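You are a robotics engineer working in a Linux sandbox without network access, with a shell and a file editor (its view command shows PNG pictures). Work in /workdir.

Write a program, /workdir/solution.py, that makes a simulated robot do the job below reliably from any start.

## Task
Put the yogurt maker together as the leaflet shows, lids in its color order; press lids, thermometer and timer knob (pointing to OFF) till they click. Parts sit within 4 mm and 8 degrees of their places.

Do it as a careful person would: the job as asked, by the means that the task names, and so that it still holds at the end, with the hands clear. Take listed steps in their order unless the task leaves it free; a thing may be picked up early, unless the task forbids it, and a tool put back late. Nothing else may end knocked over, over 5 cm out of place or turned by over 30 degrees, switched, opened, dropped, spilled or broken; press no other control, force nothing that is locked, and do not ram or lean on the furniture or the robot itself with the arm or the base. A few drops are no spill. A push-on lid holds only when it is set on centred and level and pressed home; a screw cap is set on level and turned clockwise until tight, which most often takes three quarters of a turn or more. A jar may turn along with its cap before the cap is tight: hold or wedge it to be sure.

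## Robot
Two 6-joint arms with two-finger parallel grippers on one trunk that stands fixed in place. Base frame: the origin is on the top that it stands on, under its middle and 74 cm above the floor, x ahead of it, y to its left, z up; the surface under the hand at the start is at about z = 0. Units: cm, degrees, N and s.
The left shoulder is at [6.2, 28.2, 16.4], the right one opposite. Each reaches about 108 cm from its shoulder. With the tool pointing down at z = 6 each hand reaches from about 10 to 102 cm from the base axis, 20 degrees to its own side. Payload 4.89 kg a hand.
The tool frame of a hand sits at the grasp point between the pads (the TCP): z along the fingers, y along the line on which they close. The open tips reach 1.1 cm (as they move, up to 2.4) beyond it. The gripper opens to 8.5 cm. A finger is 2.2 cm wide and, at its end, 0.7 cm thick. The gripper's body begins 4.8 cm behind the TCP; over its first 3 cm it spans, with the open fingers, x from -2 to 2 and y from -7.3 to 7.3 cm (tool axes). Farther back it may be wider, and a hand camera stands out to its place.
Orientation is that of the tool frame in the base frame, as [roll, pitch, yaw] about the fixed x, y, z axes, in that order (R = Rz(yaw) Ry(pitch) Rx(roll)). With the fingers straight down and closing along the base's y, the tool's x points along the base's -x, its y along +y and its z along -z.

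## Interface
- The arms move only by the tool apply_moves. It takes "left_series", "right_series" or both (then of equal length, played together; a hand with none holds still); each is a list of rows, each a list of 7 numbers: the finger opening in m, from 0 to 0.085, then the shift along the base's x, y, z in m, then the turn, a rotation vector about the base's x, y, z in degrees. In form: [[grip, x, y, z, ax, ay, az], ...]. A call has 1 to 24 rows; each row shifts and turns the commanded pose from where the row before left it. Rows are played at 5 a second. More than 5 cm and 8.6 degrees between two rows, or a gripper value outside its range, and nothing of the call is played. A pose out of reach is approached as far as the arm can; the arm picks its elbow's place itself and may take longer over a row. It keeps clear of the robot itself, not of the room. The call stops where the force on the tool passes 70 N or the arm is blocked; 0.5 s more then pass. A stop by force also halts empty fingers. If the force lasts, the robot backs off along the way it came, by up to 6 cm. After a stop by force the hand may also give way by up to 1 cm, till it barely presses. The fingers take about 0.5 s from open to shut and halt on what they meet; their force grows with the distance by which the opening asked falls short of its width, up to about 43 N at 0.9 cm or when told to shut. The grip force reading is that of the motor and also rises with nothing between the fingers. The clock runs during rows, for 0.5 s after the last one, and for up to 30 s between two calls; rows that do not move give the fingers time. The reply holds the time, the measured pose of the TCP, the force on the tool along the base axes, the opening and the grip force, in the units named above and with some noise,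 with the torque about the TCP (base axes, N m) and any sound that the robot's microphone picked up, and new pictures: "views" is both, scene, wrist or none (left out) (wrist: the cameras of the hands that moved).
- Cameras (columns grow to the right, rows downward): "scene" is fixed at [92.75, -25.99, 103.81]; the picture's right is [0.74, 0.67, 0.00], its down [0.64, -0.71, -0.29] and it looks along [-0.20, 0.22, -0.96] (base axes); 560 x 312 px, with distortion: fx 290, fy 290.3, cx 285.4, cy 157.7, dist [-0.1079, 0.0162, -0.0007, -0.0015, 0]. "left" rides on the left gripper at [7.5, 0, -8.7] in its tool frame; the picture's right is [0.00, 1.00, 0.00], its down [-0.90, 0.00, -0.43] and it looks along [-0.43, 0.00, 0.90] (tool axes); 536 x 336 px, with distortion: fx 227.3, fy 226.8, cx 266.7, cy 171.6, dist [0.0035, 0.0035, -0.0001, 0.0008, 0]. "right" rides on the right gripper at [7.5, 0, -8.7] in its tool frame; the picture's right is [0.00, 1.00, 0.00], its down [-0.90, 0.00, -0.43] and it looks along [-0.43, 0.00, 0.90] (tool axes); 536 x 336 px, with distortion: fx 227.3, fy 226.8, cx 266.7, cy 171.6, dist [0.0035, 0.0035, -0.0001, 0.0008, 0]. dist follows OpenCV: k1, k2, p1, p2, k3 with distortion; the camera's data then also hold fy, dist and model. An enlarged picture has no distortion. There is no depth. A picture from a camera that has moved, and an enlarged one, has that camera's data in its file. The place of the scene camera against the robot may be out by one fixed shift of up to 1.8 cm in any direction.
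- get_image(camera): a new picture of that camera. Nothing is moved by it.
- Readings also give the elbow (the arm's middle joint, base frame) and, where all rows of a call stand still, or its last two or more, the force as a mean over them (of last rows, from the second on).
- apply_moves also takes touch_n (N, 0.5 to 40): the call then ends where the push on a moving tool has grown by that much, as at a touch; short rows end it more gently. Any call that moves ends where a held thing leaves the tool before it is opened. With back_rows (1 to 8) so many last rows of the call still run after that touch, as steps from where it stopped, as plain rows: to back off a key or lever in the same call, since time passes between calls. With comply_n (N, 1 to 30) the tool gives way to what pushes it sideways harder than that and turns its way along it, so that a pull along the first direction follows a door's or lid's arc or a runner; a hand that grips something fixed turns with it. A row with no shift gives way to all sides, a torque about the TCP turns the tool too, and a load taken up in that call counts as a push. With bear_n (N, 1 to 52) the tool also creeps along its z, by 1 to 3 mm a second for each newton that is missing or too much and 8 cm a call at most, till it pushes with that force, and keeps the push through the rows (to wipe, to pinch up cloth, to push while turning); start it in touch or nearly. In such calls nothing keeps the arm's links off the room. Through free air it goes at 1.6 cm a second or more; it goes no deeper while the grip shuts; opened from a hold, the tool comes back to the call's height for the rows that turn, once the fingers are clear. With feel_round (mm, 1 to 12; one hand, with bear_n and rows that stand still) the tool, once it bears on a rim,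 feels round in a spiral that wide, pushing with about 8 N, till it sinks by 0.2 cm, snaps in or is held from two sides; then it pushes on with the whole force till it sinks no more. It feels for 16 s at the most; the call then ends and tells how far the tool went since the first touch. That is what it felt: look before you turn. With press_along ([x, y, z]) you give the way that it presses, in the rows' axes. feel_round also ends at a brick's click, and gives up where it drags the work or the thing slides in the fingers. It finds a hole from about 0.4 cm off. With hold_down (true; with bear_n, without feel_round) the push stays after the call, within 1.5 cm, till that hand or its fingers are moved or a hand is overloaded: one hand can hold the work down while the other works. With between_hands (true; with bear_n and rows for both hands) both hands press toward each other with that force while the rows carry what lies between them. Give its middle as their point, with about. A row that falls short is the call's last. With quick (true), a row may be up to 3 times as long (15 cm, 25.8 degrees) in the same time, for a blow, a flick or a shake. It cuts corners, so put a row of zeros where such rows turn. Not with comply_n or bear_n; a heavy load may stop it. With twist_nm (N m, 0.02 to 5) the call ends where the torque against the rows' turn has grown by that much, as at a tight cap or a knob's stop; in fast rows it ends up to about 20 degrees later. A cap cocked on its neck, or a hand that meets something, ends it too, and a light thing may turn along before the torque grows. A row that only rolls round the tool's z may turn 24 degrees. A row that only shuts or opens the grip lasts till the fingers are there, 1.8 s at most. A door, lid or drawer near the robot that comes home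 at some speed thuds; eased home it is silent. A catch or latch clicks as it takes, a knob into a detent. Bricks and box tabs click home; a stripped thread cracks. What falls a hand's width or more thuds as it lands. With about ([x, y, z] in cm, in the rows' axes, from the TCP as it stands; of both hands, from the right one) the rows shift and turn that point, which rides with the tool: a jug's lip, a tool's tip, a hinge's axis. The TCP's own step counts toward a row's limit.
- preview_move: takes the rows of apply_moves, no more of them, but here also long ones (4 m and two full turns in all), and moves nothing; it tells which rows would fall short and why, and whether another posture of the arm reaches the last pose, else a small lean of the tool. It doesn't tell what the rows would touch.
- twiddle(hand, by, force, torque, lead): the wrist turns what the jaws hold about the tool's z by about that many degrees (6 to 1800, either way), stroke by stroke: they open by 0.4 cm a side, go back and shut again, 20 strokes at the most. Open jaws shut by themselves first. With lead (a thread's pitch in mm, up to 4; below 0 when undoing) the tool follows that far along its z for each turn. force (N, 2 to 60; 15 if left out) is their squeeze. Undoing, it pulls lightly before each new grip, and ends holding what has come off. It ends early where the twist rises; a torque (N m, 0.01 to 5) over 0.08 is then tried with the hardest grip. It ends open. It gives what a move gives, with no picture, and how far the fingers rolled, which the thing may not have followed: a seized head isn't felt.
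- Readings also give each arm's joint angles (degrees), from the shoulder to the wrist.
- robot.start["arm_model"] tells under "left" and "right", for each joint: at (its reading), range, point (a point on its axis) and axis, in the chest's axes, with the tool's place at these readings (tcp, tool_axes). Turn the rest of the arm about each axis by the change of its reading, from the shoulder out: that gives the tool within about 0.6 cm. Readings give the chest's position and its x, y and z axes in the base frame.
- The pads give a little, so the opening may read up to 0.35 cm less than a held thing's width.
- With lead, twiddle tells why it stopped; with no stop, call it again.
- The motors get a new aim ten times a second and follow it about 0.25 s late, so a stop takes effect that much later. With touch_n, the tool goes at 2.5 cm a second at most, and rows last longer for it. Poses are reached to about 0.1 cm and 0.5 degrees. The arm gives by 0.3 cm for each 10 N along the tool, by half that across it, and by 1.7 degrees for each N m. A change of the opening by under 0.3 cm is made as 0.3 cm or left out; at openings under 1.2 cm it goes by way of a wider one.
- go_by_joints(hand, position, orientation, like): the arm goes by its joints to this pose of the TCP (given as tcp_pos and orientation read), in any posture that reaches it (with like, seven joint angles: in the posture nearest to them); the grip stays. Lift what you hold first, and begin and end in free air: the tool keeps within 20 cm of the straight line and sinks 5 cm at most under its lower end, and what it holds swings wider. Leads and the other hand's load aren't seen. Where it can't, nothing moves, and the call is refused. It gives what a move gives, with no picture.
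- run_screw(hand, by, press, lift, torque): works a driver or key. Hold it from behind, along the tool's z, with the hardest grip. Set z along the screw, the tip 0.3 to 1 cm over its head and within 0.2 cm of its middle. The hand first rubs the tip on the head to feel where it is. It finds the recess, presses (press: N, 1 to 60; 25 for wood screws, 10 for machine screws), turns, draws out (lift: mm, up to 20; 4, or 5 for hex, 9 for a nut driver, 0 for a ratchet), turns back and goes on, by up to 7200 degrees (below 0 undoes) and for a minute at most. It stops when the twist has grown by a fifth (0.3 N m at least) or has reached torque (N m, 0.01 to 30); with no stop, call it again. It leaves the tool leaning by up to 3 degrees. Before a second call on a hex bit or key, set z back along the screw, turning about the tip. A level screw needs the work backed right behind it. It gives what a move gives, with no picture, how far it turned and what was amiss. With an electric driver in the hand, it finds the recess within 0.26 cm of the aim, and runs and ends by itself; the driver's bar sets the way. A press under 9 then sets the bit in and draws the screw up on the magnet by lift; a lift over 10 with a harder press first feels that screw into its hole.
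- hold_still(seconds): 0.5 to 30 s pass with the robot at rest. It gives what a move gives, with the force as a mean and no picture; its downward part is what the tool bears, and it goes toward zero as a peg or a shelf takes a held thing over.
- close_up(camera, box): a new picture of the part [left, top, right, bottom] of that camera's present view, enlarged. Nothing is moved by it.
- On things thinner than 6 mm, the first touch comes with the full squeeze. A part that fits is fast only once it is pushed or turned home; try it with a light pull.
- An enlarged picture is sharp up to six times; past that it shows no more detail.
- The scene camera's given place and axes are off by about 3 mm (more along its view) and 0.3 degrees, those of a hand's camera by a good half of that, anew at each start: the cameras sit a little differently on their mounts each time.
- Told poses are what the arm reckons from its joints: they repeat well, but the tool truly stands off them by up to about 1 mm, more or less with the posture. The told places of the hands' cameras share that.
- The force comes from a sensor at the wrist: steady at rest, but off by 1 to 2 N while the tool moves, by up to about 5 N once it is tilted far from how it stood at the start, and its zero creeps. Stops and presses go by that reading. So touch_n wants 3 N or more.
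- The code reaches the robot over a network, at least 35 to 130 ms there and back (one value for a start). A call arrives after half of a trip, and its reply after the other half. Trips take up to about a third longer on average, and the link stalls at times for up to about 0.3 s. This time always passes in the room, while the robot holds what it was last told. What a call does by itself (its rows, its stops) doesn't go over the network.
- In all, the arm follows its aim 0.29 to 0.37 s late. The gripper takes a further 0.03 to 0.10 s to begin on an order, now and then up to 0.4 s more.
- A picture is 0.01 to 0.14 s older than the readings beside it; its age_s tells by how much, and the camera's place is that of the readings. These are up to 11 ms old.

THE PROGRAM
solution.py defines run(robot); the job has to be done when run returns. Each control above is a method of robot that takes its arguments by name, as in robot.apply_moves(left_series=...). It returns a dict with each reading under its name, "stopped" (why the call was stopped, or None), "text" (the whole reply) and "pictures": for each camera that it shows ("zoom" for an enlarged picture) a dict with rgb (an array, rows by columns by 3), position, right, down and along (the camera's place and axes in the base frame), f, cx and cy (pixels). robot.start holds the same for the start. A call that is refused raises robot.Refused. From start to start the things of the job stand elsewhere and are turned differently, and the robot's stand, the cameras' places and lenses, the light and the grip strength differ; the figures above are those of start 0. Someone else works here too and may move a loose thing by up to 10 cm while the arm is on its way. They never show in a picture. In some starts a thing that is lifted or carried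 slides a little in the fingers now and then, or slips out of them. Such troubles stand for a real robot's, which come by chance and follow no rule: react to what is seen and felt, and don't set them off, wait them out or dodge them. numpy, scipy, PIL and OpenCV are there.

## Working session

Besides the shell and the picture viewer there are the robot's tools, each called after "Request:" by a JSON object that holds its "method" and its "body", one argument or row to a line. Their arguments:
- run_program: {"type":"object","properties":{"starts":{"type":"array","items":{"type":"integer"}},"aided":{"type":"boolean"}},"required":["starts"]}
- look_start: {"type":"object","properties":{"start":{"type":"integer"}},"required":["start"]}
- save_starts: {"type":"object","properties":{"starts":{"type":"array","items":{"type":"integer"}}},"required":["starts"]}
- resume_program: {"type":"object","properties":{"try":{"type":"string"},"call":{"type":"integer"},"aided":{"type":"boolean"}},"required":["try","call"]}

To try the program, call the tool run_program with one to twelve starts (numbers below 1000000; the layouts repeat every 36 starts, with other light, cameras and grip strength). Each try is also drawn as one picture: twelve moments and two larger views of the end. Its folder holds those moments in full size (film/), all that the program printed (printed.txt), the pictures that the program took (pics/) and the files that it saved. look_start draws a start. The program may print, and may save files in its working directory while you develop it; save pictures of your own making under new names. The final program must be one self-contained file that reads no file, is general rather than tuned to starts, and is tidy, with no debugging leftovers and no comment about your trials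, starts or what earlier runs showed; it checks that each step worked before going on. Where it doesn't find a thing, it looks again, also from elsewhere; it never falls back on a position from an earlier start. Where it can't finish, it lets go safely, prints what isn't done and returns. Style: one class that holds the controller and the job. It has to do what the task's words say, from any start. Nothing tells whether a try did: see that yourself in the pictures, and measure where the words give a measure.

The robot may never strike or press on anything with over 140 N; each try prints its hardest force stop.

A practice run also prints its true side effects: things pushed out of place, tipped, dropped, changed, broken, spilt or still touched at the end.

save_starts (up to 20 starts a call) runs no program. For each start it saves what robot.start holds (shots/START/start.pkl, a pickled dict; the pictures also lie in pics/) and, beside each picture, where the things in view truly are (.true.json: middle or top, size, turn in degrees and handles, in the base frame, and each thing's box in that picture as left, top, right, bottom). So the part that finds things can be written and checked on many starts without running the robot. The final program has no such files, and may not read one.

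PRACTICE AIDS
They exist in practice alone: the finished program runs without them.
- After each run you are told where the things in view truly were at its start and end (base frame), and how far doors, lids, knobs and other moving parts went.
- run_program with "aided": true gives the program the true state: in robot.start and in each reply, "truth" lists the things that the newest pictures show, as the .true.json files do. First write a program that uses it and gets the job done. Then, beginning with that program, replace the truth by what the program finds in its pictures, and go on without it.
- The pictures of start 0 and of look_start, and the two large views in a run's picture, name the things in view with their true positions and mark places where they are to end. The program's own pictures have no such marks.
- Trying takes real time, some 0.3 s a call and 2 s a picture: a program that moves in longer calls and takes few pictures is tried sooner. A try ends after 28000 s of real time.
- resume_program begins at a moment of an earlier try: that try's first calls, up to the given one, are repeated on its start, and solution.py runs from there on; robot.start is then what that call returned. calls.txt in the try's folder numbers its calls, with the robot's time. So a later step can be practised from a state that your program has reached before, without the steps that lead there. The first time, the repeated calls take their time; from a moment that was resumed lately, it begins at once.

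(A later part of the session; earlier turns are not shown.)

View /workdir/runs/031_start25/film.png

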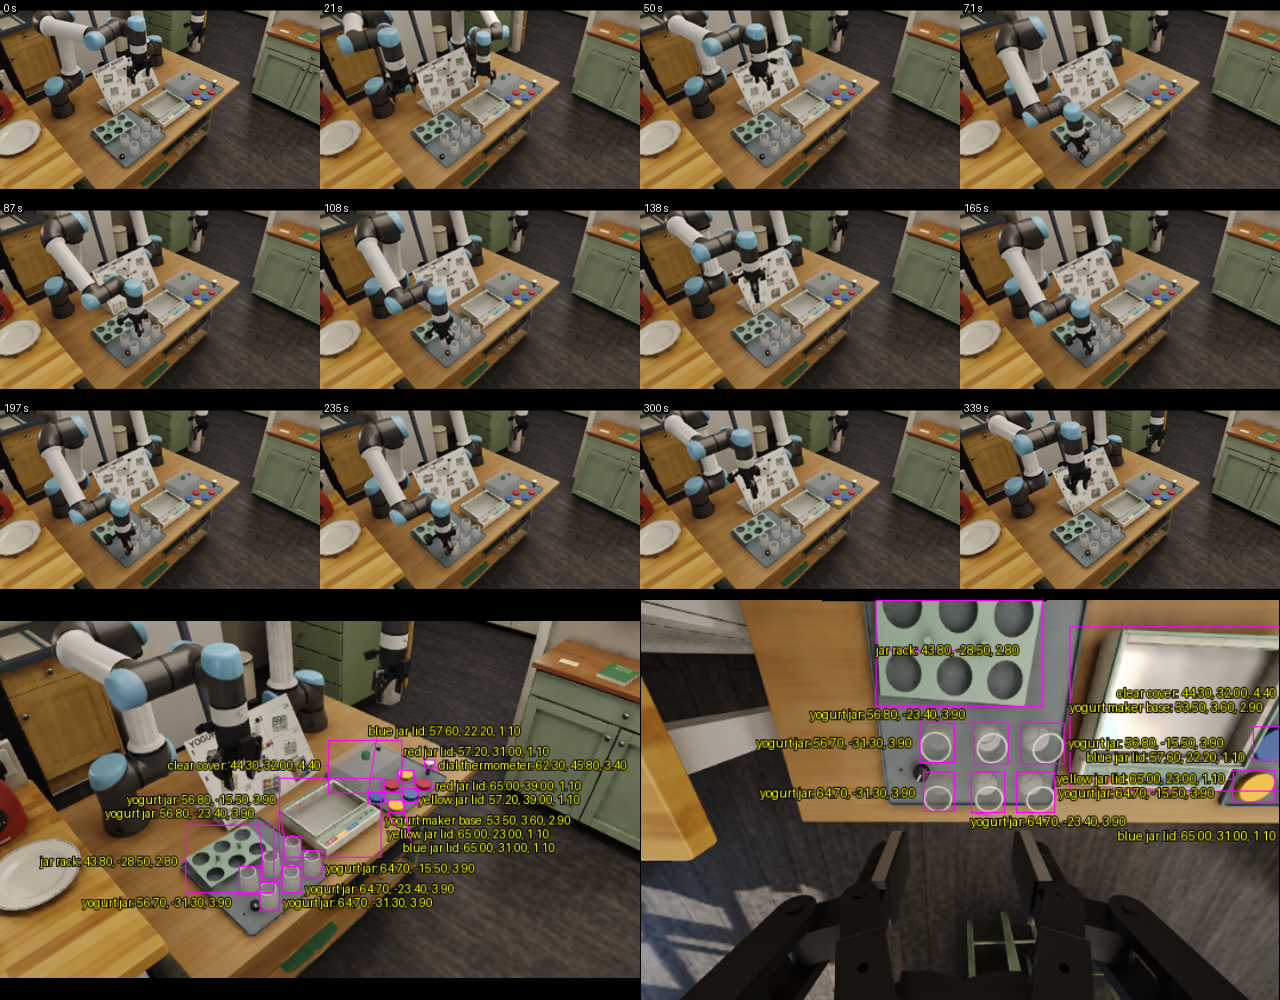

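```bash
cd /workdir && grep -v "search-" runs/031_start25/log.txt | sed -n '6,60p' | cut -c1-170; echo; grep -v "search-" runs/031_start27/log.txt | grep -A14 "STAGED drop of yellow" | cut -c1-170
```

```text
TAKE knob c29 t=64.5 yaw 84 lean 0 room 1.94
  #12 c32 take knob at [ 62.31 -37.93   0.5 ] yaw -20.0 tilt 0.0 m0.92 s1.00 
  #13 c40 take knob at [ 62.31 -37.96   0.5 ] yaw -19.4 tilt 0.0 m0.80 s0.70 
  gap 2.72 held [ 0.   -0.02  2.84]
HEARD c42 84.3 ['heard: thud']
STAGED drop of knob c42
Trying again: the knob slipped out of the fingers
  #16 c54 sight knob at [ 62.57 -34.33   0.5 ] yaw -28.4 tilt 0.0 m1.00 s1.00 
TAKE knob c54 t=108.1 yaw 47 lean 0 room -1.19
  #17 c57 take knob at [ 62.51 -34.33   0.5 ] yaw -28.2 tilt 0.0 m0.93 s1.00 
  c63 feel in take left 1.84 F [0.3, -0.2, 0.6]
Trying again: the fingers met something at the knob
  #20 c74 check_base base at [51.42  3.79  0.  ] yaw 87.6 tilt 0.0 m0.90 s0.81 err [ 0.07  0.1  -0.05] yaw -0.4 truetilt 0
  #20 c74 check_base base at [51.42  3.79  0.  ] yaw 87.6 tilt 0.0 m0.90 s0.81 err [ 0.07  0.1  -0.05] yaw -0.4 truetilt 0
  #21 c76 sight knob at [ 62.55 -34.31   0.5 ] yaw -28.7 tilt 0.0 m0.98 s1.00 
TAKE knob c76 t=150.1 yaw 76 lean 0 room -1.20
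  #22 c79 take knob at [ 62.52 -34.34   0.5 ] yaw -28.1 tilt 0.0 m0.91 s1.00 
  c85 feel in take left 1.78 F [-0.1, -0.5, 0.0]
Trying again: the fingers met something at the knob
  #25 c97 check_base base at [51.41  3.8   0.  ] yaw 87.6 tilt 0.0 m0.89 s0.81 err [ 0.05  0.11 -0.05] yaw -0.4 truetilt 0
  #25 c97 check_base base at [51.41  3.8   0.  ] yaw 87.6 tilt 0.0 m0.89 s0.81 err [ 0.05  0.11 -0.05] yaw -0.4 truetilt 0
  #26 c99 sight knob at [ 62.54 -34.3    0.5 ] yaw -28.8 tilt 0.0 m0.97 s1.00 
TAKE knob c99 t=191.7 yaw 76 lean 0 room -1.22
  #27 c102 take knob at [ 62.53 -34.35   0.5 ] yaw -28.1 tilt 0.0 m0.90 s1.00 
  c103 feel in take left 1.81 F [-0.1, -0.3, 0.7]
Trying again: the fingers met something at the knob
  #30 c114 check_base base at [51.41  3.81  0.  ] yaw 87.6 tilt 0.0 m0.88 s0.80 err [ 0.06  0.12 -0.05] yaw -0.4 truetilt 0
  #30 c114 check_base base at [51.41  3.81  0.  ] yaw 87.6 tilt 0.0 m0.88 s0.80 err [ 0.06  0.12 -0.05] yaw -0.4 truetilt 0
  #31 c116 sight knob at [ 62.54 -34.29   0.5 ] yaw -28.6 tilt 0.0 m0.96 s1.00 
TAKE knob c116 t=227.7 yaw 76 lean 0 room -1.09
  #32 c119 take knob at [ 62.52 -34.35   0.5 ] yaw -28.1 tilt 0.0 m0.92 s1.00 
  c125 feel in take left 1.84 F [0.3, -0.7, -0.2]
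Trying again: the fingers met something at the knob
  #35 c137 check_base base at [51.42  3.78  0.  ] yaw 87.6 tilt 0.0 m0.90 s0.80 err [ 0.07  0.09 -0.05] yaw -0.4 truetilt 0
  #35 c137 check_base base at [51.42  3.78  0.  ] yaw 87.6 tilt 0.0 m0.90 s0.80 err [ 0.07  0.09 -0.05] yaw -0.4 truetilt 0
  #36 c139 sight knob at [ 62.55 -34.29   0.5 ] yaw -28.8 tilt 0.0 m0.99 s1.00 
TAKE knob c139 t=270.5 yaw 76 lean 0 room -1.11
  #37 c142 take knob at [ 62.54 -34.33   0.5 ] yaw -28.2 tilt 0.0 m0.94 s1.00 
  c148 feel in take left 1.78 F [0.0, -0.8, -0.1]
Trying again: the fingers met something at the knob
  #39 c158 survey jar at [ 64.78 -15.36   0.5 ] yaw 0.0 tilt 0.0 m0.80 s0.76 err [0.08 0.14 0.  ] yaw -90.0 truetilt 0
  #39 c158 survey jar at [ 64.78 -15.36   0.55] yaw -0.0 tilt 0.3 m0.79 s0.76 err [0.07 0.14 0.05] yaw -90.0 truetilt 0
  #39 c158 survey jar at [ 51.2  -18.09   2.9 ] yaw 90.2 tilt 90.0 m0.43 s0.73 err [-5.61  0.81 -1.  ] yaw 0.2 truetilt 0
  #39 c158 survey jar at [ 51.48 -17.97   2.6 ] yaw 90.6 tilt 85.8 m0.47 s0.70 err [-5.37  0.92 -1.05] yaw 0.6 truetilt 0
  #39 c158 survey jar at [ 36.1  -29.67   2.9 ] yaw 142.8 tilt 90.0 m0.20 s0.85 err [-23.31   3.78  -1.  ] yaw 56.8 truetilt 0
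  #39 c158 survey jar at [ 35.19 -29.38   2.65] yaw 148.4 tilt 82.9 m0.14 s0.98 err [-24.39   3.78  -0.82] yaw 62.4 truetilt 0
  #39 c158 survey jar at [ 36.11 -25.35   2.9 ] yaw -166.9 tilt 90.0 m0.18 s0.91 err [-24.    -2.72  -1.  ] yaw 103.1 truetilt 0
  #39 c158 survey jar at [ 36.3  -25.64   3.04] yaw -162.8 tilt 89.4 m0.19 s0.88 err [-23.88  -2.63  -0.82] yaw 107.2 truetilt 0
  #39 c158 survey jar at [ 58.18 -36.66   2.9 ] yaw -178.4 tilt 90.0 m0.20 s0.78 err [-1.92 -5.35 -1.  ] yaw 95.6 truetilt 0
  #39 c158 survey jar at [ 58.18 -36.63   2.96] yaw 2.9 tilt 92.7 m0.19 s0.78 err [-1.91 -5.41 -1.1 ] yaw -83.1 truetilt 0
  #39 c158 survey jar at [ 56.2  -43.56   2.9 ] yaw -179.6 tilt 90.0 m0.16 s0.84 err [ -3.9  -12.19  -1.  ] yaw 94.4 truetilt 0
  #39 c158 survey jar at [ 56.71 -42.54   2.85] yaw -0.3 tilt 90.7 m0.17 s0.95 err [ -3.39 -11.14  -1.09] yaw -86.3 truetilt 0
  #39 c158 survey jar at [ 53.09 -36.79   2.9 ] yaw 1.7 tilt 90.0 m0.15 s0.86 err [-0.21 -5.29 -1.  ] yaw -84.3 truetilt 0
  #39 c158 survey jar at [ 53.88 -36.22   3.43] yaw -174.3 tilt 91.1 m0.21 s0.78 err [ 0.56 -5.09 -0.54] yaw 99.7 truetilt 0
  #39 c158 survey jar at [ 42.57 -15.19   2.9 ] yaw -179.5 tilt 90.0 m0.33 s0.86 err [-17.63   0.28  -1.  ] yaw 90.5 truetilt 0

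STAGED drop of yellow c458
Trying again: the yellow slipped out of the fingers
  #128 c468 survey yellow at [47.58 46.65  0.5 ] yaw 0.0 tilt 0.0 m0.17 s0.72 err [-19.62  12.65   0.02] yaw -90.0 truetilt 0
  #128 c468 survey yellow at [48.1  43.25  3.16] yaw 14.2 tilt 129.9 m0.05 s0.94 err [-18.89   8.82   1.66] yaw -75.8 truetilt 0
  #128 c468 survey yellow at [61.08 46.64  0.5 ] yaw 0.0 tilt 0.0 m0.14 s0.88 err [-6.12 12.64  0.02] yaw -90.0 truetilt 0
  #128 c468 survey yellow at [60.34 44.22  3.69] yaw -4.1 tilt 111.3 m0.09 s1.00 err [-6.91  9.64  2.36] yaw -94.1 truetilt 0
  #128 c468 survey yellow at [81.   21.88  0.5 ] yaw 0.0 tilt 0.0 m0.15 s1.00 err [ 13.8  -12.12   0.02] yaw -90.0 truetilt 0
  #128 c468 survey yellow at [80.31 21.57 -0.11] yaw 1.2 tilt 20.5 m0.22 s1.00 err [ 13.33 -12.41  -0.63] yaw -88.8 truetilt 0
  #128 c468 survey yellow at [81.03 30.34  0.5 ] yaw 0.0 tilt 0.0 m0.14 s1.00 err [13.83 -3.66  0.02] yaw -90.0 truetilt 0
  #128 c468 survey yellow at [80.24 30.35  0.07] yaw 1.0 tilt 21.2 m0.23 s1.00 err [13.26 -3.68 -0.45] yaw -89.0 truetilt 0
  #128 c468 survey yellow at [81.02 35.59  0.5 ] yaw 0.0 tilt 0.0 m0.14 s1.00 err [13.82  1.59  0.02] yaw -90.0 truetilt 0
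  #128 c468 survey yellow at [79.84 35.21  0.86] yaw 0.4 tilt 21.5 m0.20 s1.00 err [12.87  1.2   0.34] yaw -89.6 truetilt 0
  #128 c468 survey yellow at [76.73 46.56  0.5 ] yaw 0.0 tilt 0.0 m0.13 s0.69 err [ 9.53 12.56  0.02] yaw -90.0 truetilt 0
  #128 c468 survey yellow at [77.71 46.54  1.02] yaw 0.8 tilt 4.7 m0.25 s0.62 err [10.51 12.49  0.54] yaw -89.2 truetilt 0
  #128 c468 survey yellow at [70.24 46.62  0.5 ] yaw 0.0 tilt 0.0 m0.17 s0.85 err [ 3.04 12.62  0.02] yaw -90.0 truetilt 0
```

```bash
cd /workdir && cat build.sh && wc -l src/*.py && cat src/10_head.py src/20_move.py
```

```text
#!/bin/bash
cd /workdir; cat src/*.py > solution.py; [ "$1" = final ] || cat dev/hook.py >> solution.py; python3 -c "import ast;ast.parse(open('solution.py').read())" && wc -l solution.py
  146 src/10_head.py
  121 src/20_move.py
  154 src/30_shapes.py
  229 src/40_sight.py
  222 src/45_find.py
  316 src/50_job.py
 1188 total
"""Puts the yogurt maker together: knob, rack, jars, lids, cover, thermometer.

The hand cameras find each part by its known outline. A held part is measured in
the fingers and its seat is measured below it before the part is set down.
Lengths are in cm, angles in degrees, poses are 4 x 4 matrices.
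"""
from itertools import cycle
from types import SimpleNamespace

import cv2
import numpy as np
from scipy.ndimage import gaussian_filter1d
from scipy.optimize import least_squares
from scipy.spatial.transform import Rotation

UP = np.array([0.0, 0.0, 1.0])
SIDE = {"left": 1, "right": -1}
OTHER = {"left": "right", "right": "left"}
ARM_AXIS = np.array([6.2, 42.0])

# The base's frame has its origin under the middle of the well, with x to the
# right and y to the back for someone who faces the panel.
TRAY_Z, WELL_Z, PANEL_Z, LEDGE_Z, RIM_Z = 0.5, 2.2, 4.0, 5.0, 5.7
SHAFT = (7.45, -10.8)
LABELS = {"red": (-11.0, -6.65), "yellow": (-6.42, -2.07), "blue": (-1.83, 2.53)}
PANEL_EDGES = [((a + 0.3, -10.9, b - 0.3, -10.9), (0, 1), colour) for colour, (a, b) in LABELS.items()] + [
    ((-11, -12.1, -11, -11.2), (-1, 0), "red"), ((2.53, -12.1, 2.53, -11.2), (1, 0), "blue"),
    ((-11, -9.1, 11, -9.1), (0, 1), "dark"), ((3, -12.41, 11, -12.41), (0, -1), "dark"),
    ((-11.4, -10.8, -11.4, -9.3), (-1, 0), "dark"), ((11.4, -12.2, 11.4, -9.3), (1, 0), "dark")]
HOLES = [(x, y) for x in (-7.2, 0.0, 7.2) for y in (3.9, -3.9)]
PIN_R, SHAFT_H = 0.2, 0.9
HOLE_R, PLATE_H, POST_H = 2.54, 2.21, 4.6
KNOB_R, KNOB_H = 1.37, 1.75
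JAR_R, JAR_H, MOUTH_R = 2.4, 6.8, 2.063
BODY_R, FOOT_0, FOOT_F = 2.1, 0.41, 0.32
BEAD_R, PLATE_T = 0.093, 0.28
LID_R, LID_H, LID_SINK = 2.63, 1.24, 0.9
COVER_H, HANDLE_R, HANDLE_H = 5.55, 1.44, 7.65
GROMMET_X, GROMMET_R, GROMMET_H = 7.2, 0.88, 6.0
HEAD_R, HEAD_H, STEM_R, STEM_L, NEEDLE_AT = 1.7, 1.26, 0.16, 3.75, 166.0
HOLDER_R, HOLDER_H, BORE_R = 0.8, 4.3, 0.255

# Width between the pads, opening, and heights of the finger tips and of the part's top.
GRASP = {"knob": (2.7, 4.2, 0.55, KNOB_H), "rack": (2.7, 5.4, 1.1, PLATE_H),
         "jar": (4.8, 6.3, JAR_H - 3.0, JAR_H), "cover": (2.9, 5.0, COVER_H + 0.45, HANDLE_H),
         "thermometer": (3.4, 5.0, -1.1, 0.0), **{c: (5.3, 6.6, 0.25, LID_H) for c in LABELS}}
STOCK = {"right": {"rack": 1, "jar": 6, "knob": 1},
         "left": {"cover": 1, **{colour: 2 for colour in LABELS}, "thermometer": 1, "holder": 1}}
# How far a part overlaps what it goes onto, and which part has a socket how far below its seat.
ENTRY = {"knob": SHAFT_H, "rack": RIM_Z - WELL_Z, "jar": PLATE_H, "cover": RIM_Z - LEDGE_Z, "thermometer": STEM_L,
         **{colour: 1.0 for colour in LABELS}}
# How far above its seat a part may come to rest, where that is not 0.5.
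SLACK = {"cover": 0.25, "thermometer": 2.9}
SOCKET = {"knob": ("shaft", 0.0), "thermometer": ("grommet", HEAD_H)}
ROUND, LARGE, SNAPS = ("jar", *LABELS), ("rack", "cover"), ("knob", "thermometer", *LABELS)
# How far the turn of a part is searched about a guess.
SPIN = {"base": 2, "rack": 2, "cover": 2, "knob": 10, "thermometer": 8}
# Parts that can be stood up again: the radius that they lie on, and the places on
# their axes where they may be held, with their widths there.
TIPPED = {"jar": (JAR_R, [(3.7, 2 * JAR_R)]),
          "thermometer": (HEAD_R, [(-0.6, 2 * HEAD_R), (-0.2, 2 * HEAD_R), (-2.8, 2 * STEM_R), (-3.6, 2 * STEM_R)])}
# The share of an outline that has to be found, of clear glass too, and the share that leaves no doubt.
MATCH, FAINT, SURE = 0.48, 0.4, 0.77
# From where a tray is surveyed: how far ahead of its middle, how far to either side, and how far turned.
VANTAGES = (-6, 4, 0), (2, 8, 25), (-2, 4, -15)
# How far beyond a seat the hand stops to see it past its load.
LOOKOUT = 3.5
STILL, WRIST_RANGE = [0.0] * 6, 165.0

# What is more inside an edge than outside it, as weights of red, green, blue.
TINT = {"any": (0, 0, 0), "light": (0.33, 0.34, 0.33),
        "dark": (-0.33, -0.34, -0.33), "green": (-1, 1, 0), "red": (0.7, -0.7, 0),
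        "yellow": (0.4, 0.4, -0.8), "blue": (-0.5, -0.5, 1)}


def turn(axis, angle):
    return Rotation.from_euler(axis, angle, degrees=True).as_matrix()


def frame(position=(0, 0, 0), rotation=None, yaw=0.0):
    pose = np.eye(4)
    pose[:3, :3] = turn("z", yaw) if rotation is None else rotation
    pose[:3, 3] = position
    return pose


def carry(pose, points):
    return np.asarray(points, float) @ pose[:3, :3].T + pose[:3, 3]


def heading(vector):
    return float(np.degrees(np.arctan2(vector[1], vector[0])))


def wrap(angle):
    return (angle + 180.0) % 360.0 - 180.0


def tilt(pose):
    return float(np.degrees(np.arccos(np.clip(pose[2, 2], -1, 1))))


def tipped(pose):
    return tilt(pose) > 35


def apart(a, b):
    """The level distance between two poses."""
    return float(np.linalg.norm(a[:2, 3] - b[:2, 3]))


def ramp(x, low, high):
    return np.clip((x - low) / (high - low), 0, 1)


def downward(yaw):
    """The tool's rotation with the fingers straight down; at 0 the camera is on the robot's side."""
    return turn("z", yaw) @ np.diag([-1.0, 1.0, -1.0])


def leaning(yaw, lean):
    """The tool's rotation with the wrist leant away from the camera's side."""
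    return turn("z", yaw) @ turn("y", lean) @ downward(0)


def tip_reach(gap):
    """How far the finger tips stand beyond the TCP at an opening."""
    return float(np.interp(gap, [0, 3, 5, 6.5, 8.5], [2.42, 2.36, 2.1, 1.77, 1.08]))


def lifted(pose, height):
    return frame((0, 0, height)) @ pose


def backed(tool, distance):
    return tool @ frame((0, 0, -distance))


def nudged(pose, step, axes, pivot):
    """A pose after a step of shift and turn, given in some axes, about a pivot."""
    spin = Rotation.from_rotvec(axes @ step[3:], degrees=True).as_matrix()
    return frame(pivot + axes @ step[:3] - spin @ pivot, spin) @ pose


def inverse(pose):
    return np.linalg.inv(pose)


class YogurtMakerJob:
    """Controller and job. A step that fails raises RuntimeError and is tried again."""

    def __init__(self, robot):
        self.robot, self.reply, self.hand = robot, robot.start, "right"
        self.grip = {hand: 8.5 for hand in SIDE}
        self.mount = {hand: np.eye(4) for hand in SIDE}
        self.lens = {hand: self.make_view(hand, robot.start["pictures"][hand], self.tool(hand), 8.5) for hand in SIDE}
        self.base = SimpleNamespace(kind="base", pose=frame((57, 0, 0)))
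        self.loose, self.fitted, self.emptied = [], [], {hand: [] for hand in SIDE}
        self.vantages = {hand: cycle(VANTAGES) for hand in SIDE}
        self.load, self.snapped, self.snags = None, False, []

    @staticmethod
    def need(value, trouble):
        if value is None or value is False or value is np.False_:
            raise RuntimeError(trouble)
        return value

    # ---------------------------------------------------------------- moving

    def tool(self, hand=None):
        hand = hand or self.hand
        return frame(self.reply[hand + "_tcp_pos"], turn("xyz", self.reply[hand + "_orientation"]))

    def gap(self):
        return self.reply[self.hand + "_finger_gap"]

    def force(self):
        return self.reply[self.hand + "_wrist_force"][2]

    def play(self, steps, **options):
        """Plays steps of shift (cm) and turn; tells why they stopped, if they did."""
        rows = [[self.grip[self.hand] / 100, *(float(x) / 100 for x in step[:3]), *map(float, step[3:])]
                for step in steps]
        for first in range(0, len(rows), 24):
            self.reply = self.robot.apply_moves(**{self.hand + "_series": rows[first:first + 24]}, **options)
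            self.snapped |= any(line.startswith("heard") and ("snap" in line or "click" in line)
                                for line in self.reply["text"].splitlines())
            if self.load and self.gap() < max(self.load.width - 0.6, 0.4 * self.load.width):
                kind, self.load = self.load.part.kind, None
                raise RuntimeError(f"the {kind} slipped out of the fingers")
            if self.reply["stopped"]:
                break
        return self.reply["stopped"]

    def yaw(self, pose):
        """The yaw of a tool pose, within the turn that the working hand's wrist can make."""
        middle = -15 * SIDE[self.hand]
        return wrap(heading(pose[:3, 1]) - 90 - middle) + middle

    def strain(self, pose):
        """By how much the wrist would have to turn past its range for a tool pose."""
        ahead, inward = pose[0, 3] - ARM_AXIS[0], ARM_AXIS[1] - SIDE[self.hand] * pose[1, 3]
        swing = np.degrees(np.arctan2(inward, ahead) - np.arcsin(min(1, 13.3 / np.hypot(ahead, inward))))
        return max(0.0, abs(swing + SIDE[self.hand] * self.yaw(pose)) - WRIST_RANGE)

    def steps(self, start, end, pace):
        """A straight way between two poses that keeps the wrist within its range."""
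        yaw, shift = self.yaw(start), end[:3, 3] - start[:3, 3]
        spin = self.yaw(end) - yaw
        first = turn("z", -yaw) @ start[:3, :3]
        lean = Rotation.from_matrix(turn("z", -yaw - spin) @ end[:3, :3] @ first.T).as_rotvec(degrees=True)
        count = int(max(np.linalg.norm(shift) / pace, np.hypot(spin, np.linalg.norm(lean)) / 8)) + 1
        way = [Rotation.from_euler("z", yaw + t * spin, degrees=True) * Rotation.from_rotvec(t * lean, degrees=True)
               for t in np.linspace(0, 1, count + 1)]
        return [[*shift / count, *(b * a.inv()).as_rotvec(degrees=True)] for a, b in zip(way, way[1:])]

    def go(self, *poses, pace=4.0):
        """Moves through free air by way of some poses."""
        steps = []
        for start, end in zip((self.tool(), *poses), poses):
            steps += self.steps(start, end, pace) + [STILL] * 2
        stopped = self.play(steps[:-1])
        self.need(not stopped, f"the arm was stopped: {stopped}")
        self.need(np.linalg.norm(self.tool()[:3, 3] - poses[-1][:3, 3]) < 1.0, "a pose is out of reach")

    def feel(self, goal, force=4.0, pace=0.3):
        """Moves to a pose unless something is touched on the way; tells how much of the way is left."""
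        way = goal[:3, 3] - self.tool()[:3, 3]
        self.play(self.steps(self.tool(), goal, pace), touch_n=force)
        return float((goal[:3, 3] - self.tool()[:3, 3]) @ way / max(np.linalg.norm(way), 1e-6))

    def settle(self, goal):
        """Takes out the error that a move has left; the joints make no turns of under half a degree."""
        for _ in range(5):
            step = np.sum(self.steps(self.tool(), goal, 4.0), 0)
            step[3:] *= np.abs(step[3:]) > 0.28
            if np.linalg.norm(step[:3] * (1, 1, 0.4)) < 0.05 and not step[3:].any():
                break
            count = int(max(np.linalg.norm(step[:3]), np.linalg.norm(step[3:]) / 4)) + 1
            self.play([step / count] * count + [STILL])

    def above(self, tool):
        """A tool pose, raised if need be till the fingers and their load clear all parts."""
        lowest = tool[2, 3] - 3.0
        if self.load:
            lowest = min(lowest, carry(tool @ self.load.held, self.hull(self.load.part.kind))[:, 2].min())
        top = self.obstacles(self.load and self.load.part)[:, 2].max()
        return lifted(tool, max(0.0, max(top, TRAY_Z + JAR_H) + 2.0 - lowest))

    def travel(self, goal):
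        """Goes to a pose: up, across above everything, and down by feel."""
        self.go(self.above(self.tool()), self.above(goal))
        if self.tool()[2, 3] > goal[2, 3] + 0.3:
            self.need(self.feel(goal, 5.0, 0.45) < 0.3, "something is in the hand's way")

    def fingers(self, opening):
        self.grip[self.hand] = float(np.clip(opening, 0, 8.5))
        self.play([STILL] * 3)

    def park(self):
        self.travel(frame((48, 42 * SIDE[self.hand], 36), downward(0)))

    def use(self, hand):
        """Makes a hand the working one, with the other out of its way."""
        if hand != self.hand:
            self.park()
            self.hand = hand
```

```bash
cd /workdir && cat src/50_job.py
```

```text
    # ---------------------------------------------------------------- taking

    @staticmethod
    def grasp_pose(kind, pose, yaw):
        """The tool's pose on a part that stands upright or nearly so."""
        width, _, tips, _ = GRASP[kind]
        askew = Rotation.from_rotvec(np.cross(UP, pose[:3, 2])).as_matrix()
        return frame(carry(pose, (0, 0, tips + tip_reach(width))), askew @ downward(yaw))

    def plan(self, part, seat):
        """The hand's yaws for taking an upright part and for setting it on its seat."""
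        kind, points = part.kind, self.obstacles(part)

        def taking(yaw):
            return self.merit(self.grasp_pose(kind, part.pose, yaw), GRASP[kind][1], points)

        def setting(yaw):
            tool = self.grasp_pose(kind, seat, yaw)
            stretch = apart(tool @ frame((-LOOKOUT, 0, 0)), frame((*ARM_AXIS * (1, SIDE[self.hand]), 0))) - 84
            return self.merit(tool, GRASP[kind][1] - 0.5, points) - 0.3 * max(0.0, stretch)

        if kind in ROUND:
            yaws = np.arange(-150.0, 151, 5)
            return max(yaws, key=taking), max(yaws, key=setting)
        own, wanted = heading(part.pose[:3, 0]), heading(seat[:3, 0])
        across = {"rack": (0, 180), "knob": (75, 105, 255, 285), "cover": (180,)}.get(kind, np.arange(0, 360, 10))
        pairs = [(wrap(own + a), wrap(wanted + a + flip)) for a in across for flip in (0, 180 * (kind == "rack"))]
        return max(pairs, key=lambda pair: taking(pair[0]) + setting(pair[1]))

    def take(self, part, tool, width, opening, depth):
        """Closes in on a part along the tool's axis from a depth away and grips it."""
        kind, before = part.kind, part.pose
        self.grip[self.hand] = opening
        self.travel(backed(tool, depth))
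        part.pose = self.measure(self.close_look(kind, before), kind, before)
        tool = frame(part.pose[:3, 3] - before[:3, 3]) @ tool
        self.settle(backed(tool, depth))
        if self.feel(tool) > 0.25:
            self.snags.append(carry(self.tool(), [(0, side * (opening / 2 + 0.4), tip_reach(opening)) for side in (-1, 1)]))
            raise RuntimeError(f"the fingers met something at the {kind}")
        self.fingers(width - 1.0)
        self.need(abs(self.gap() - width) < min(0.4, 0.7 * width), f"the {kind} is not between the pads")
        fit = self.examine([self.close_look(kind, part.pose)], kind, part.pose)
        if fit.seen > (0.3 if tipped(part.pose) else 0.15):
            part.pose = self.need(fit.pose if self.fits(kind, fit) else None, f"the {kind} is held askew")
        self.load = SimpleNamespace(
            part=part, origin=part.pose, held=inverse(self.tool()) @ part.pose, width=self.gap(), opening=opening,
            shape="dial" if kind == "thermometer" and not tipped(part.pose) else kind)

    def pick(self, part, seat):
        """Takes an upright part; gives the tool's rotation for setting it down."""
        width, opening, tips, top = GRASP[part.kind]
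        yaw, final = self.plan(part, seat)
        self.take(part, self.grasp_pose(part.kind, part.pose, yaw), width, opening, top - tips + 1.0)
        return downward(final)

    def check_load(self):
        """Measures the held part in the fingers anew, as it may have slid."""
        load, tool = self.load, self.tool()
        kind, pose = load.part.kind, tool @ load.held
        view, spin = self.close_look(kind, pose), SPIN.get(kind, 0) * (load.shape != "thermometer")
        fit = self.refine([view], load.shape, pose, (0.3, 0.15, 0, 0, 0, spin), tool[:3, :3])
        if fit.match < 0.75 or apart(fit.pose, pose) > 0.1:
            for lean, margin in ((0, 0.05), (8, 0.12)):
                slid = self.refine([view], load.shape, pose, (0.6, 0.15, 1.0, 0, lean, spin), tool[:3, :3])
                fit = slid if slid.match > fit.match + margin else fit
        if fit.seen > 0.15:
            self.need(fit.match > MATCH, f"the {kind} has slid in the fingers")
            load.held = inverse(tool) @ fit.pose

    # ---------------------------------------------------------------- setting down

    def aim(self, seat, rotation, any_turn=False):
        """The tool's pose, near a rotation, that puts the held part on a seat."""
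        kind, held = self.load.part.kind, self.load.held
        wanted = seat[:3, :3].T @ rotation @ held[:3, :3]
        spin = heading((wanted[0, 0] + wanted[1, 1], wanted[1, 0] - wanted[0, 1]))
        if not any_turn and kind not in ROUND:
            spin = 180 * round(spin / 180) * (kind == "rack")
        return seat @ frame(yaw=spin) @ inverse(held)

    def let_go(self):
        load, self.load = self.load, None
        load.part.pose = self.tool() @ load.held
        self.fingers(load.opening - 0.5)

    def leave_on(self, seat):
        """Lets the held part go on a seat and draws the hand back."""
        part = self.load.part
        self.let_go()
        part.pose = frame((*seat[:2, 3], part.pose[2, 3]), seat[:3, :3])
        self.go(backed(self.tool(), 6))

    def put_back(self):
        """Lowers the held part where it was taken till it bears, and lets it go."""
        part, origin = self.load.part, self.load.origin
        taken = origin @ inverse(self.load.held)
        if apart(self.tool(), taken) > 0.5:
            self.go(self.above(self.tool()), self.above(taken))
        self.sink(taken[2, 3])
        self.let_go()
        part.pose = origin

    def press(self, part):
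        """Presses on a part's top with the shut finger tips, ever harder, till it clicks."""
        pad = frame(carry(part.pose, (0, 0, GRASP[part.kind][3])) + tip_reach(0) * UP, downward(self.yaw(self.tool())))
        self.fingers(0)
        self.go(lifted(pad, 1.2))
        self.settle(lifted(pad, 1.2))
        rest = self.force()
        self.need(self.feel(lifted(pad, -0.8), pace=0.2) > 0.1, f"the {part.kind} is not under the finger tips")
        for _ in range(22):
            if self.snapped or self.force() - rest > 50 or self.play([[0, 0, -0.1, 0, 0, 0]] * 2):
                break
        part.pose = lifted(part.pose, self.tool()[2, 3] - pad[2, 3])
        self.play([[0, 0, 0.4, 0, 0, 0]] * 8)
        self.need(self.snapped, f"the {part.kind} did not click")

    def find_seat(self, host, place):
        """Measures the part that the held one goes onto, past the held one; gives the seat."""
        kind = self.load.part.kind
        view = self.close_look("jar", host.pose) if host.kind == "jar" else self.look()
        self.hide(view, carry(view.tool @ self.load.held, self.hull(kind)))
        host.pose = self.measure(view, host.kind, host.pose)
        if kind not in SOCKET:
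            return host.pose @ place
        socket, depth = SOCKET[kind]
        mouth = lifted(host.pose @ place, -depth)
        return lifted(self.measure(self.look(mouth[:3, 3], 7), socket, mouth, 0.3), depth)

    def sink(self, level, floor=TRAY_Z):
        """Lowers the tool till it bears, but hardly past a level and with its tips off a floor; gives its height over the level."""
        tool = self.tool()
        tips = carry(tool, [(x, 0, tip_reach(self.gap())) for x in (-1.1, 1.1)])[:, 2].min()
        self.feel(lifted(tool, max(level - 0.6 - tool[2, 3], floor + 0.12 - tips)))
        return self.tool()[2, 3] - level

    def enter(self, host, place, rotation):
        """Carries the held part to its seat and lowers it till it bears; gives the seat."""
        kind, leant = self.load.part.kind, rotation[2, 2] > -0.9
        entry, slack, floor = ENTRY[kind], SLACK.get(kind, 0.5), PANEL_Z if kind == "knob" else WELL_Z
        self.go(lifted(self.tool(), 2.5), pace=0.7)
        for _ in range(3):
            seat = host.pose @ place
            lookout = lifted(self.aim(seat, rotation, leant), entry + 4)
            if kind not in LARGE and not leant:
                lookout[:2, 3] -= LOOKOUT * downward(self.yaw(lookout))[:2, 0]
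            self.travel(self.above(lookout))
            self.check_load()
            if kind not in LARGE:
                seat = self.find_seat(host, place)
            brink = lifted(self.aim(seat, rotation, leant), entry + 0.7)
            self.go(self.above(brink))
            self.load.part.pose = seat
            if self.feel(brink, 5.0, 0.45) > 0.3:
                continue
            self.check_load()
            goal = self.aim(seat, rotation, leant)
            self.settle(lifted(goal, entry + 0.7))
            left = self.sink(goal[2, 3], floor)
            if slack < left < entry + 0.4:
                self.play([STILL] * 3, bear_n=8, feel_round=3, press_along=[0, 0, -1])
                left = self.sink(goal[2, 3], floor)
            if left < slack:
                return seat
        raise RuntimeError(f"the {kind} does not go onto its seat")

    def set_down(self, spot, goal):
        """Sets the held part on a free spot, which a tool pose puts it on."""
        part = self.load.part
        self.go(lifted(self.tool(), 2.5), pace=0.7)
        self.travel(lifted(goal, 1.5))
        self.sink(goal[2, 3])
        self.let_go()
        part.pose = spot
        self.go(backed(self.tool(), 5))
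        self.need(self.sight(part), f"the {part.kind} is not where it was set down")

    def lay_out(self, part, spot):
        """Takes a tipped part from above and lays it on a spot."""
        points, move = self.obstacles(part), spot @ inverse(part.pose)
        along, lean = heading(part.pose[:3, 1]) - 90, (tilt(part.pose) - 90) / 2
        ways = [(frame(carry(part.pose, (0, 0, z)) - (tip_reach(width) - 0.6) * turned[:, 2], turned), width)
                for z, width in TIPPED[part.kind][1] if lean < 10 or z < -HEAD_H
                for turned in (leaning(along, lean), leaning(along + 180, -lean))]
        tool, width = max(ways, key=lambda way: way[1] / 10 + sum(
            self.merit(pose, way[1] + 1.2, points) for pose in (way[0], move @ way[0])))
        self.take(part, tool, width, width + 1.2, 4.5)
        self.set_down(spot, spot @ inverse(self.load.held))

    def stand_up(self, part, host, place):
        """Takes a tipped part with a leaning hand; stands a jar on its tray, the thermometer in the grommet."""
        points, emptied = self.obstacles(part), self.emptied[self.hand]
        radius, ((z, width), *_) = TIPPED[part.kind]
        free = max([np.mean(emptied, 0), *emptied], key=lambda xy: (
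            min(7.0, np.linalg.norm(points[:, :2] - xy, axis=1).min())
            + min(1.0, self.clearance(frame((*xy, 3.0), leaning(90, 45)), 6.5, points))))
        spot = frame((*free, TRAY_Z + radius), turn("z", 90) @ turn("y", 90)) @ frame(-z * UP)
        if apart(part.pose, spot) > 3 or abs(heading(part.pose[:3, 2]) - 90) > 30 or abs(tilt(part.pose) - 90) > 10:
            self.lay_out(part, spot)
        turned = leaning(heading(part.pose[:3, 2]), 45)
        middle = carry(part.pose, z * UP) + 0.15 * UP
        self.take(part, frame(middle - (tip_reach(width) - 1.1) * turned[:, 2], turned), width, width + 1.6, radius + 2.3)
        seat, yaws = (frame((*free, TRAY_Z)), (30, 45, 60)) if part.kind == "jar" else (lifted(host.pose @ place, 1.5), np.arange(-150, 151, 30))
        rotation = max((leaning(yaw, -45) for yaw in yaws),
                       key=lambda r: self.merit(self.aim(seat, r, True), width + 1.6, points) + r[1, 0])
        if part.kind == "jar":
            self.set_down(seat, self.aim(seat, rotation))
        else:
            self.leave_on(self.enter(host, place, rotation))
            self.need(self.sight(part), "the thermometer is not in the grommet")
        self.need(not tipped(part.pose), f"the {part.kind} does not stand")

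    # ---------------------------------------------------------------- the job

    @staticmethod
    def sits(part, seat):
        """Whether a part is on a seat, or as near to it as it gets unpressed."""
        spin = abs(wrap(heading(part.pose[:3, 0]) - heading(seat[:3, 0])))
        spin = 0 if part.kind in ROUND else min(spin, 180 - spin) if part.kind == "rack" else spin
        return (apart(part.pose, seat) < (0.6 if part.kind in ("thermometer", *LABELS) else 0.35) and tilt(part.pose) < 5 and spin < 4
                and abs(part.pose[2, 3] - seat[2, 3]) < max(0.5, SLACK.get(part.kind, 0)))

    def put(self, part, host, place):
        """Sets a loose part on its seat. The grommet holds a stem fast, so the thermometer is only turned in it."""
        kind, seat = part.kind, host.pose @ place
        if kind != "thermometer" and part.pose[2, 3] < 1:
            self.emptied[self.hand].append(part.pose[:2, 3])
        if tipped(part.pose):
            self.stand_up(part, host, place)
        rotation = self.pick(part, seat)
        self.snapped = False
        if kind == "thermometer" and apart(part.pose, seat) < 1.0:
            seat = frame(part.pose[:3, 3], seat[:3, :3])
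            goal = self.aim(seat, rotation)
            self.go(goal)
            self.settle(goal)
        else:
            seat = self.enter(host, place, rotation)
        self.leave_on(seat)
        part.pose = self.measure(self.close_look(kind, part.pose), kind, part.pose)
        self.need(self.sits(part, host.pose @ place), f"the {kind} is not on its seat")

    def choose(self, kind):
        """The loose part of a kind that is nearest to the base; tipped ones come last."""
        return self.need(min((part for part in self.loose if part.kind == kind), default=None,
                             key=lambda part: (tipped(part.pose), apart(part.pose, self.base.pose))), f"no {kind} is in sight")

    def fit(self, kind, host, place):
        """Fits a part of a kind to a place on its host, and presses it home if it is one that clicks."""
        self.use("right" if kind in STOCK["right"] else "left")
        self.snapped, self.snags = False, []
        for attempt in range(7):
            try:
                if attempt or not any(part.kind == kind for part in self.loose):
                    self.survey()
                part = self.choose(kind)
                self.grip[self.hand] = GRASP[kind][1]
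                yaws = (0, 0) if tipped(part.pose) else self.plan(part, host.pose @ place)
                if kind in LARGE or attempt > 1:
                    self.check_base(yaws[1])
                self.need(self.sight(part, yaws[0]), f"the {kind} is not where it was")
                if not self.sits(part, host.pose @ place):
                    self.put(part, host, place)
                if kind in SNAPS and not self.snapped:
                    self.press(part)
                self.loose = [other for other in self.loose if other is not part]
                self.fitted.append(part)
                return part
            except (RuntimeError, self.robot.Refused) as trouble:
                print("Trying again:", trouble)
                self.withdraw()
        raise RuntimeError("gave up on the " + kind)

    def withdraw(self):
        """Sets down what is held, opens the fingers and rises."""
        try:
            if self.load:
                self.put_back()
        except RuntimeError:
            if self.load:
                self.sink(tip_reach(0) + TRAY_Z + 1.0)
                self.let_go()
        self.fingers(max(self.grip[self.hand], self.gap() + 1.0))
        self.play(self.steps(self.tool(), backed(self.tool(), 4), 1.5))

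    def assemble(self):
        self.find_base()
        base = self.base
        self.fit("knob", base, frame((*SHAFT, PANEL_Z), yaw=180))
        rack = self.fit("rack", base, frame((0, 0, WELL_Z)))
        jars = [self.fit("jar", rack, frame((*hole, 0))) for hole in HOLES]
        jars.sort(key=lambda jar: jar.pose[:3, 3] @ base.pose[:3, 0])
        for jar, colour in zip(jars, ["red", "red", "yellow", "yellow", "blue", "blue"]):
            self.fit(colour, jar, frame((0, 0, JAR_H - LID_SINK)))
        cover = self.fit("cover", base, frame((0, 0, LEDGE_Z)))
        self.fit("thermometer", cover, frame((GROMMET_X, 0, GROMMET_H + HEAD_H)))

    def run(self):
        try:
            self.assemble()
        except (RuntimeError, self.robot.Refused) as trouble:
            wanted = [kind for stock in STOCK.values() for kind, count in stock.items() for _ in range(count)]
            for kind in ["holder"] + [part.kind for part in self.fitted]:
                wanted.remove(kind)
            print(f"Not finished: {trouble}. Not fitted: {', '.join(wanted)}.")
        for self.hand in (self.hand, OTHER[self.hand]):
            try:
                self.travel(frame((55, 28 * SIDE[self.hand], 36), downward(0)))
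            except (RuntimeError, self.robot.Refused) as trouble:
                print(f"The {self.hand} hand stays where it is: {trouble}.")


def run(robot):
    YogurtMakerJob(robot).run()
```

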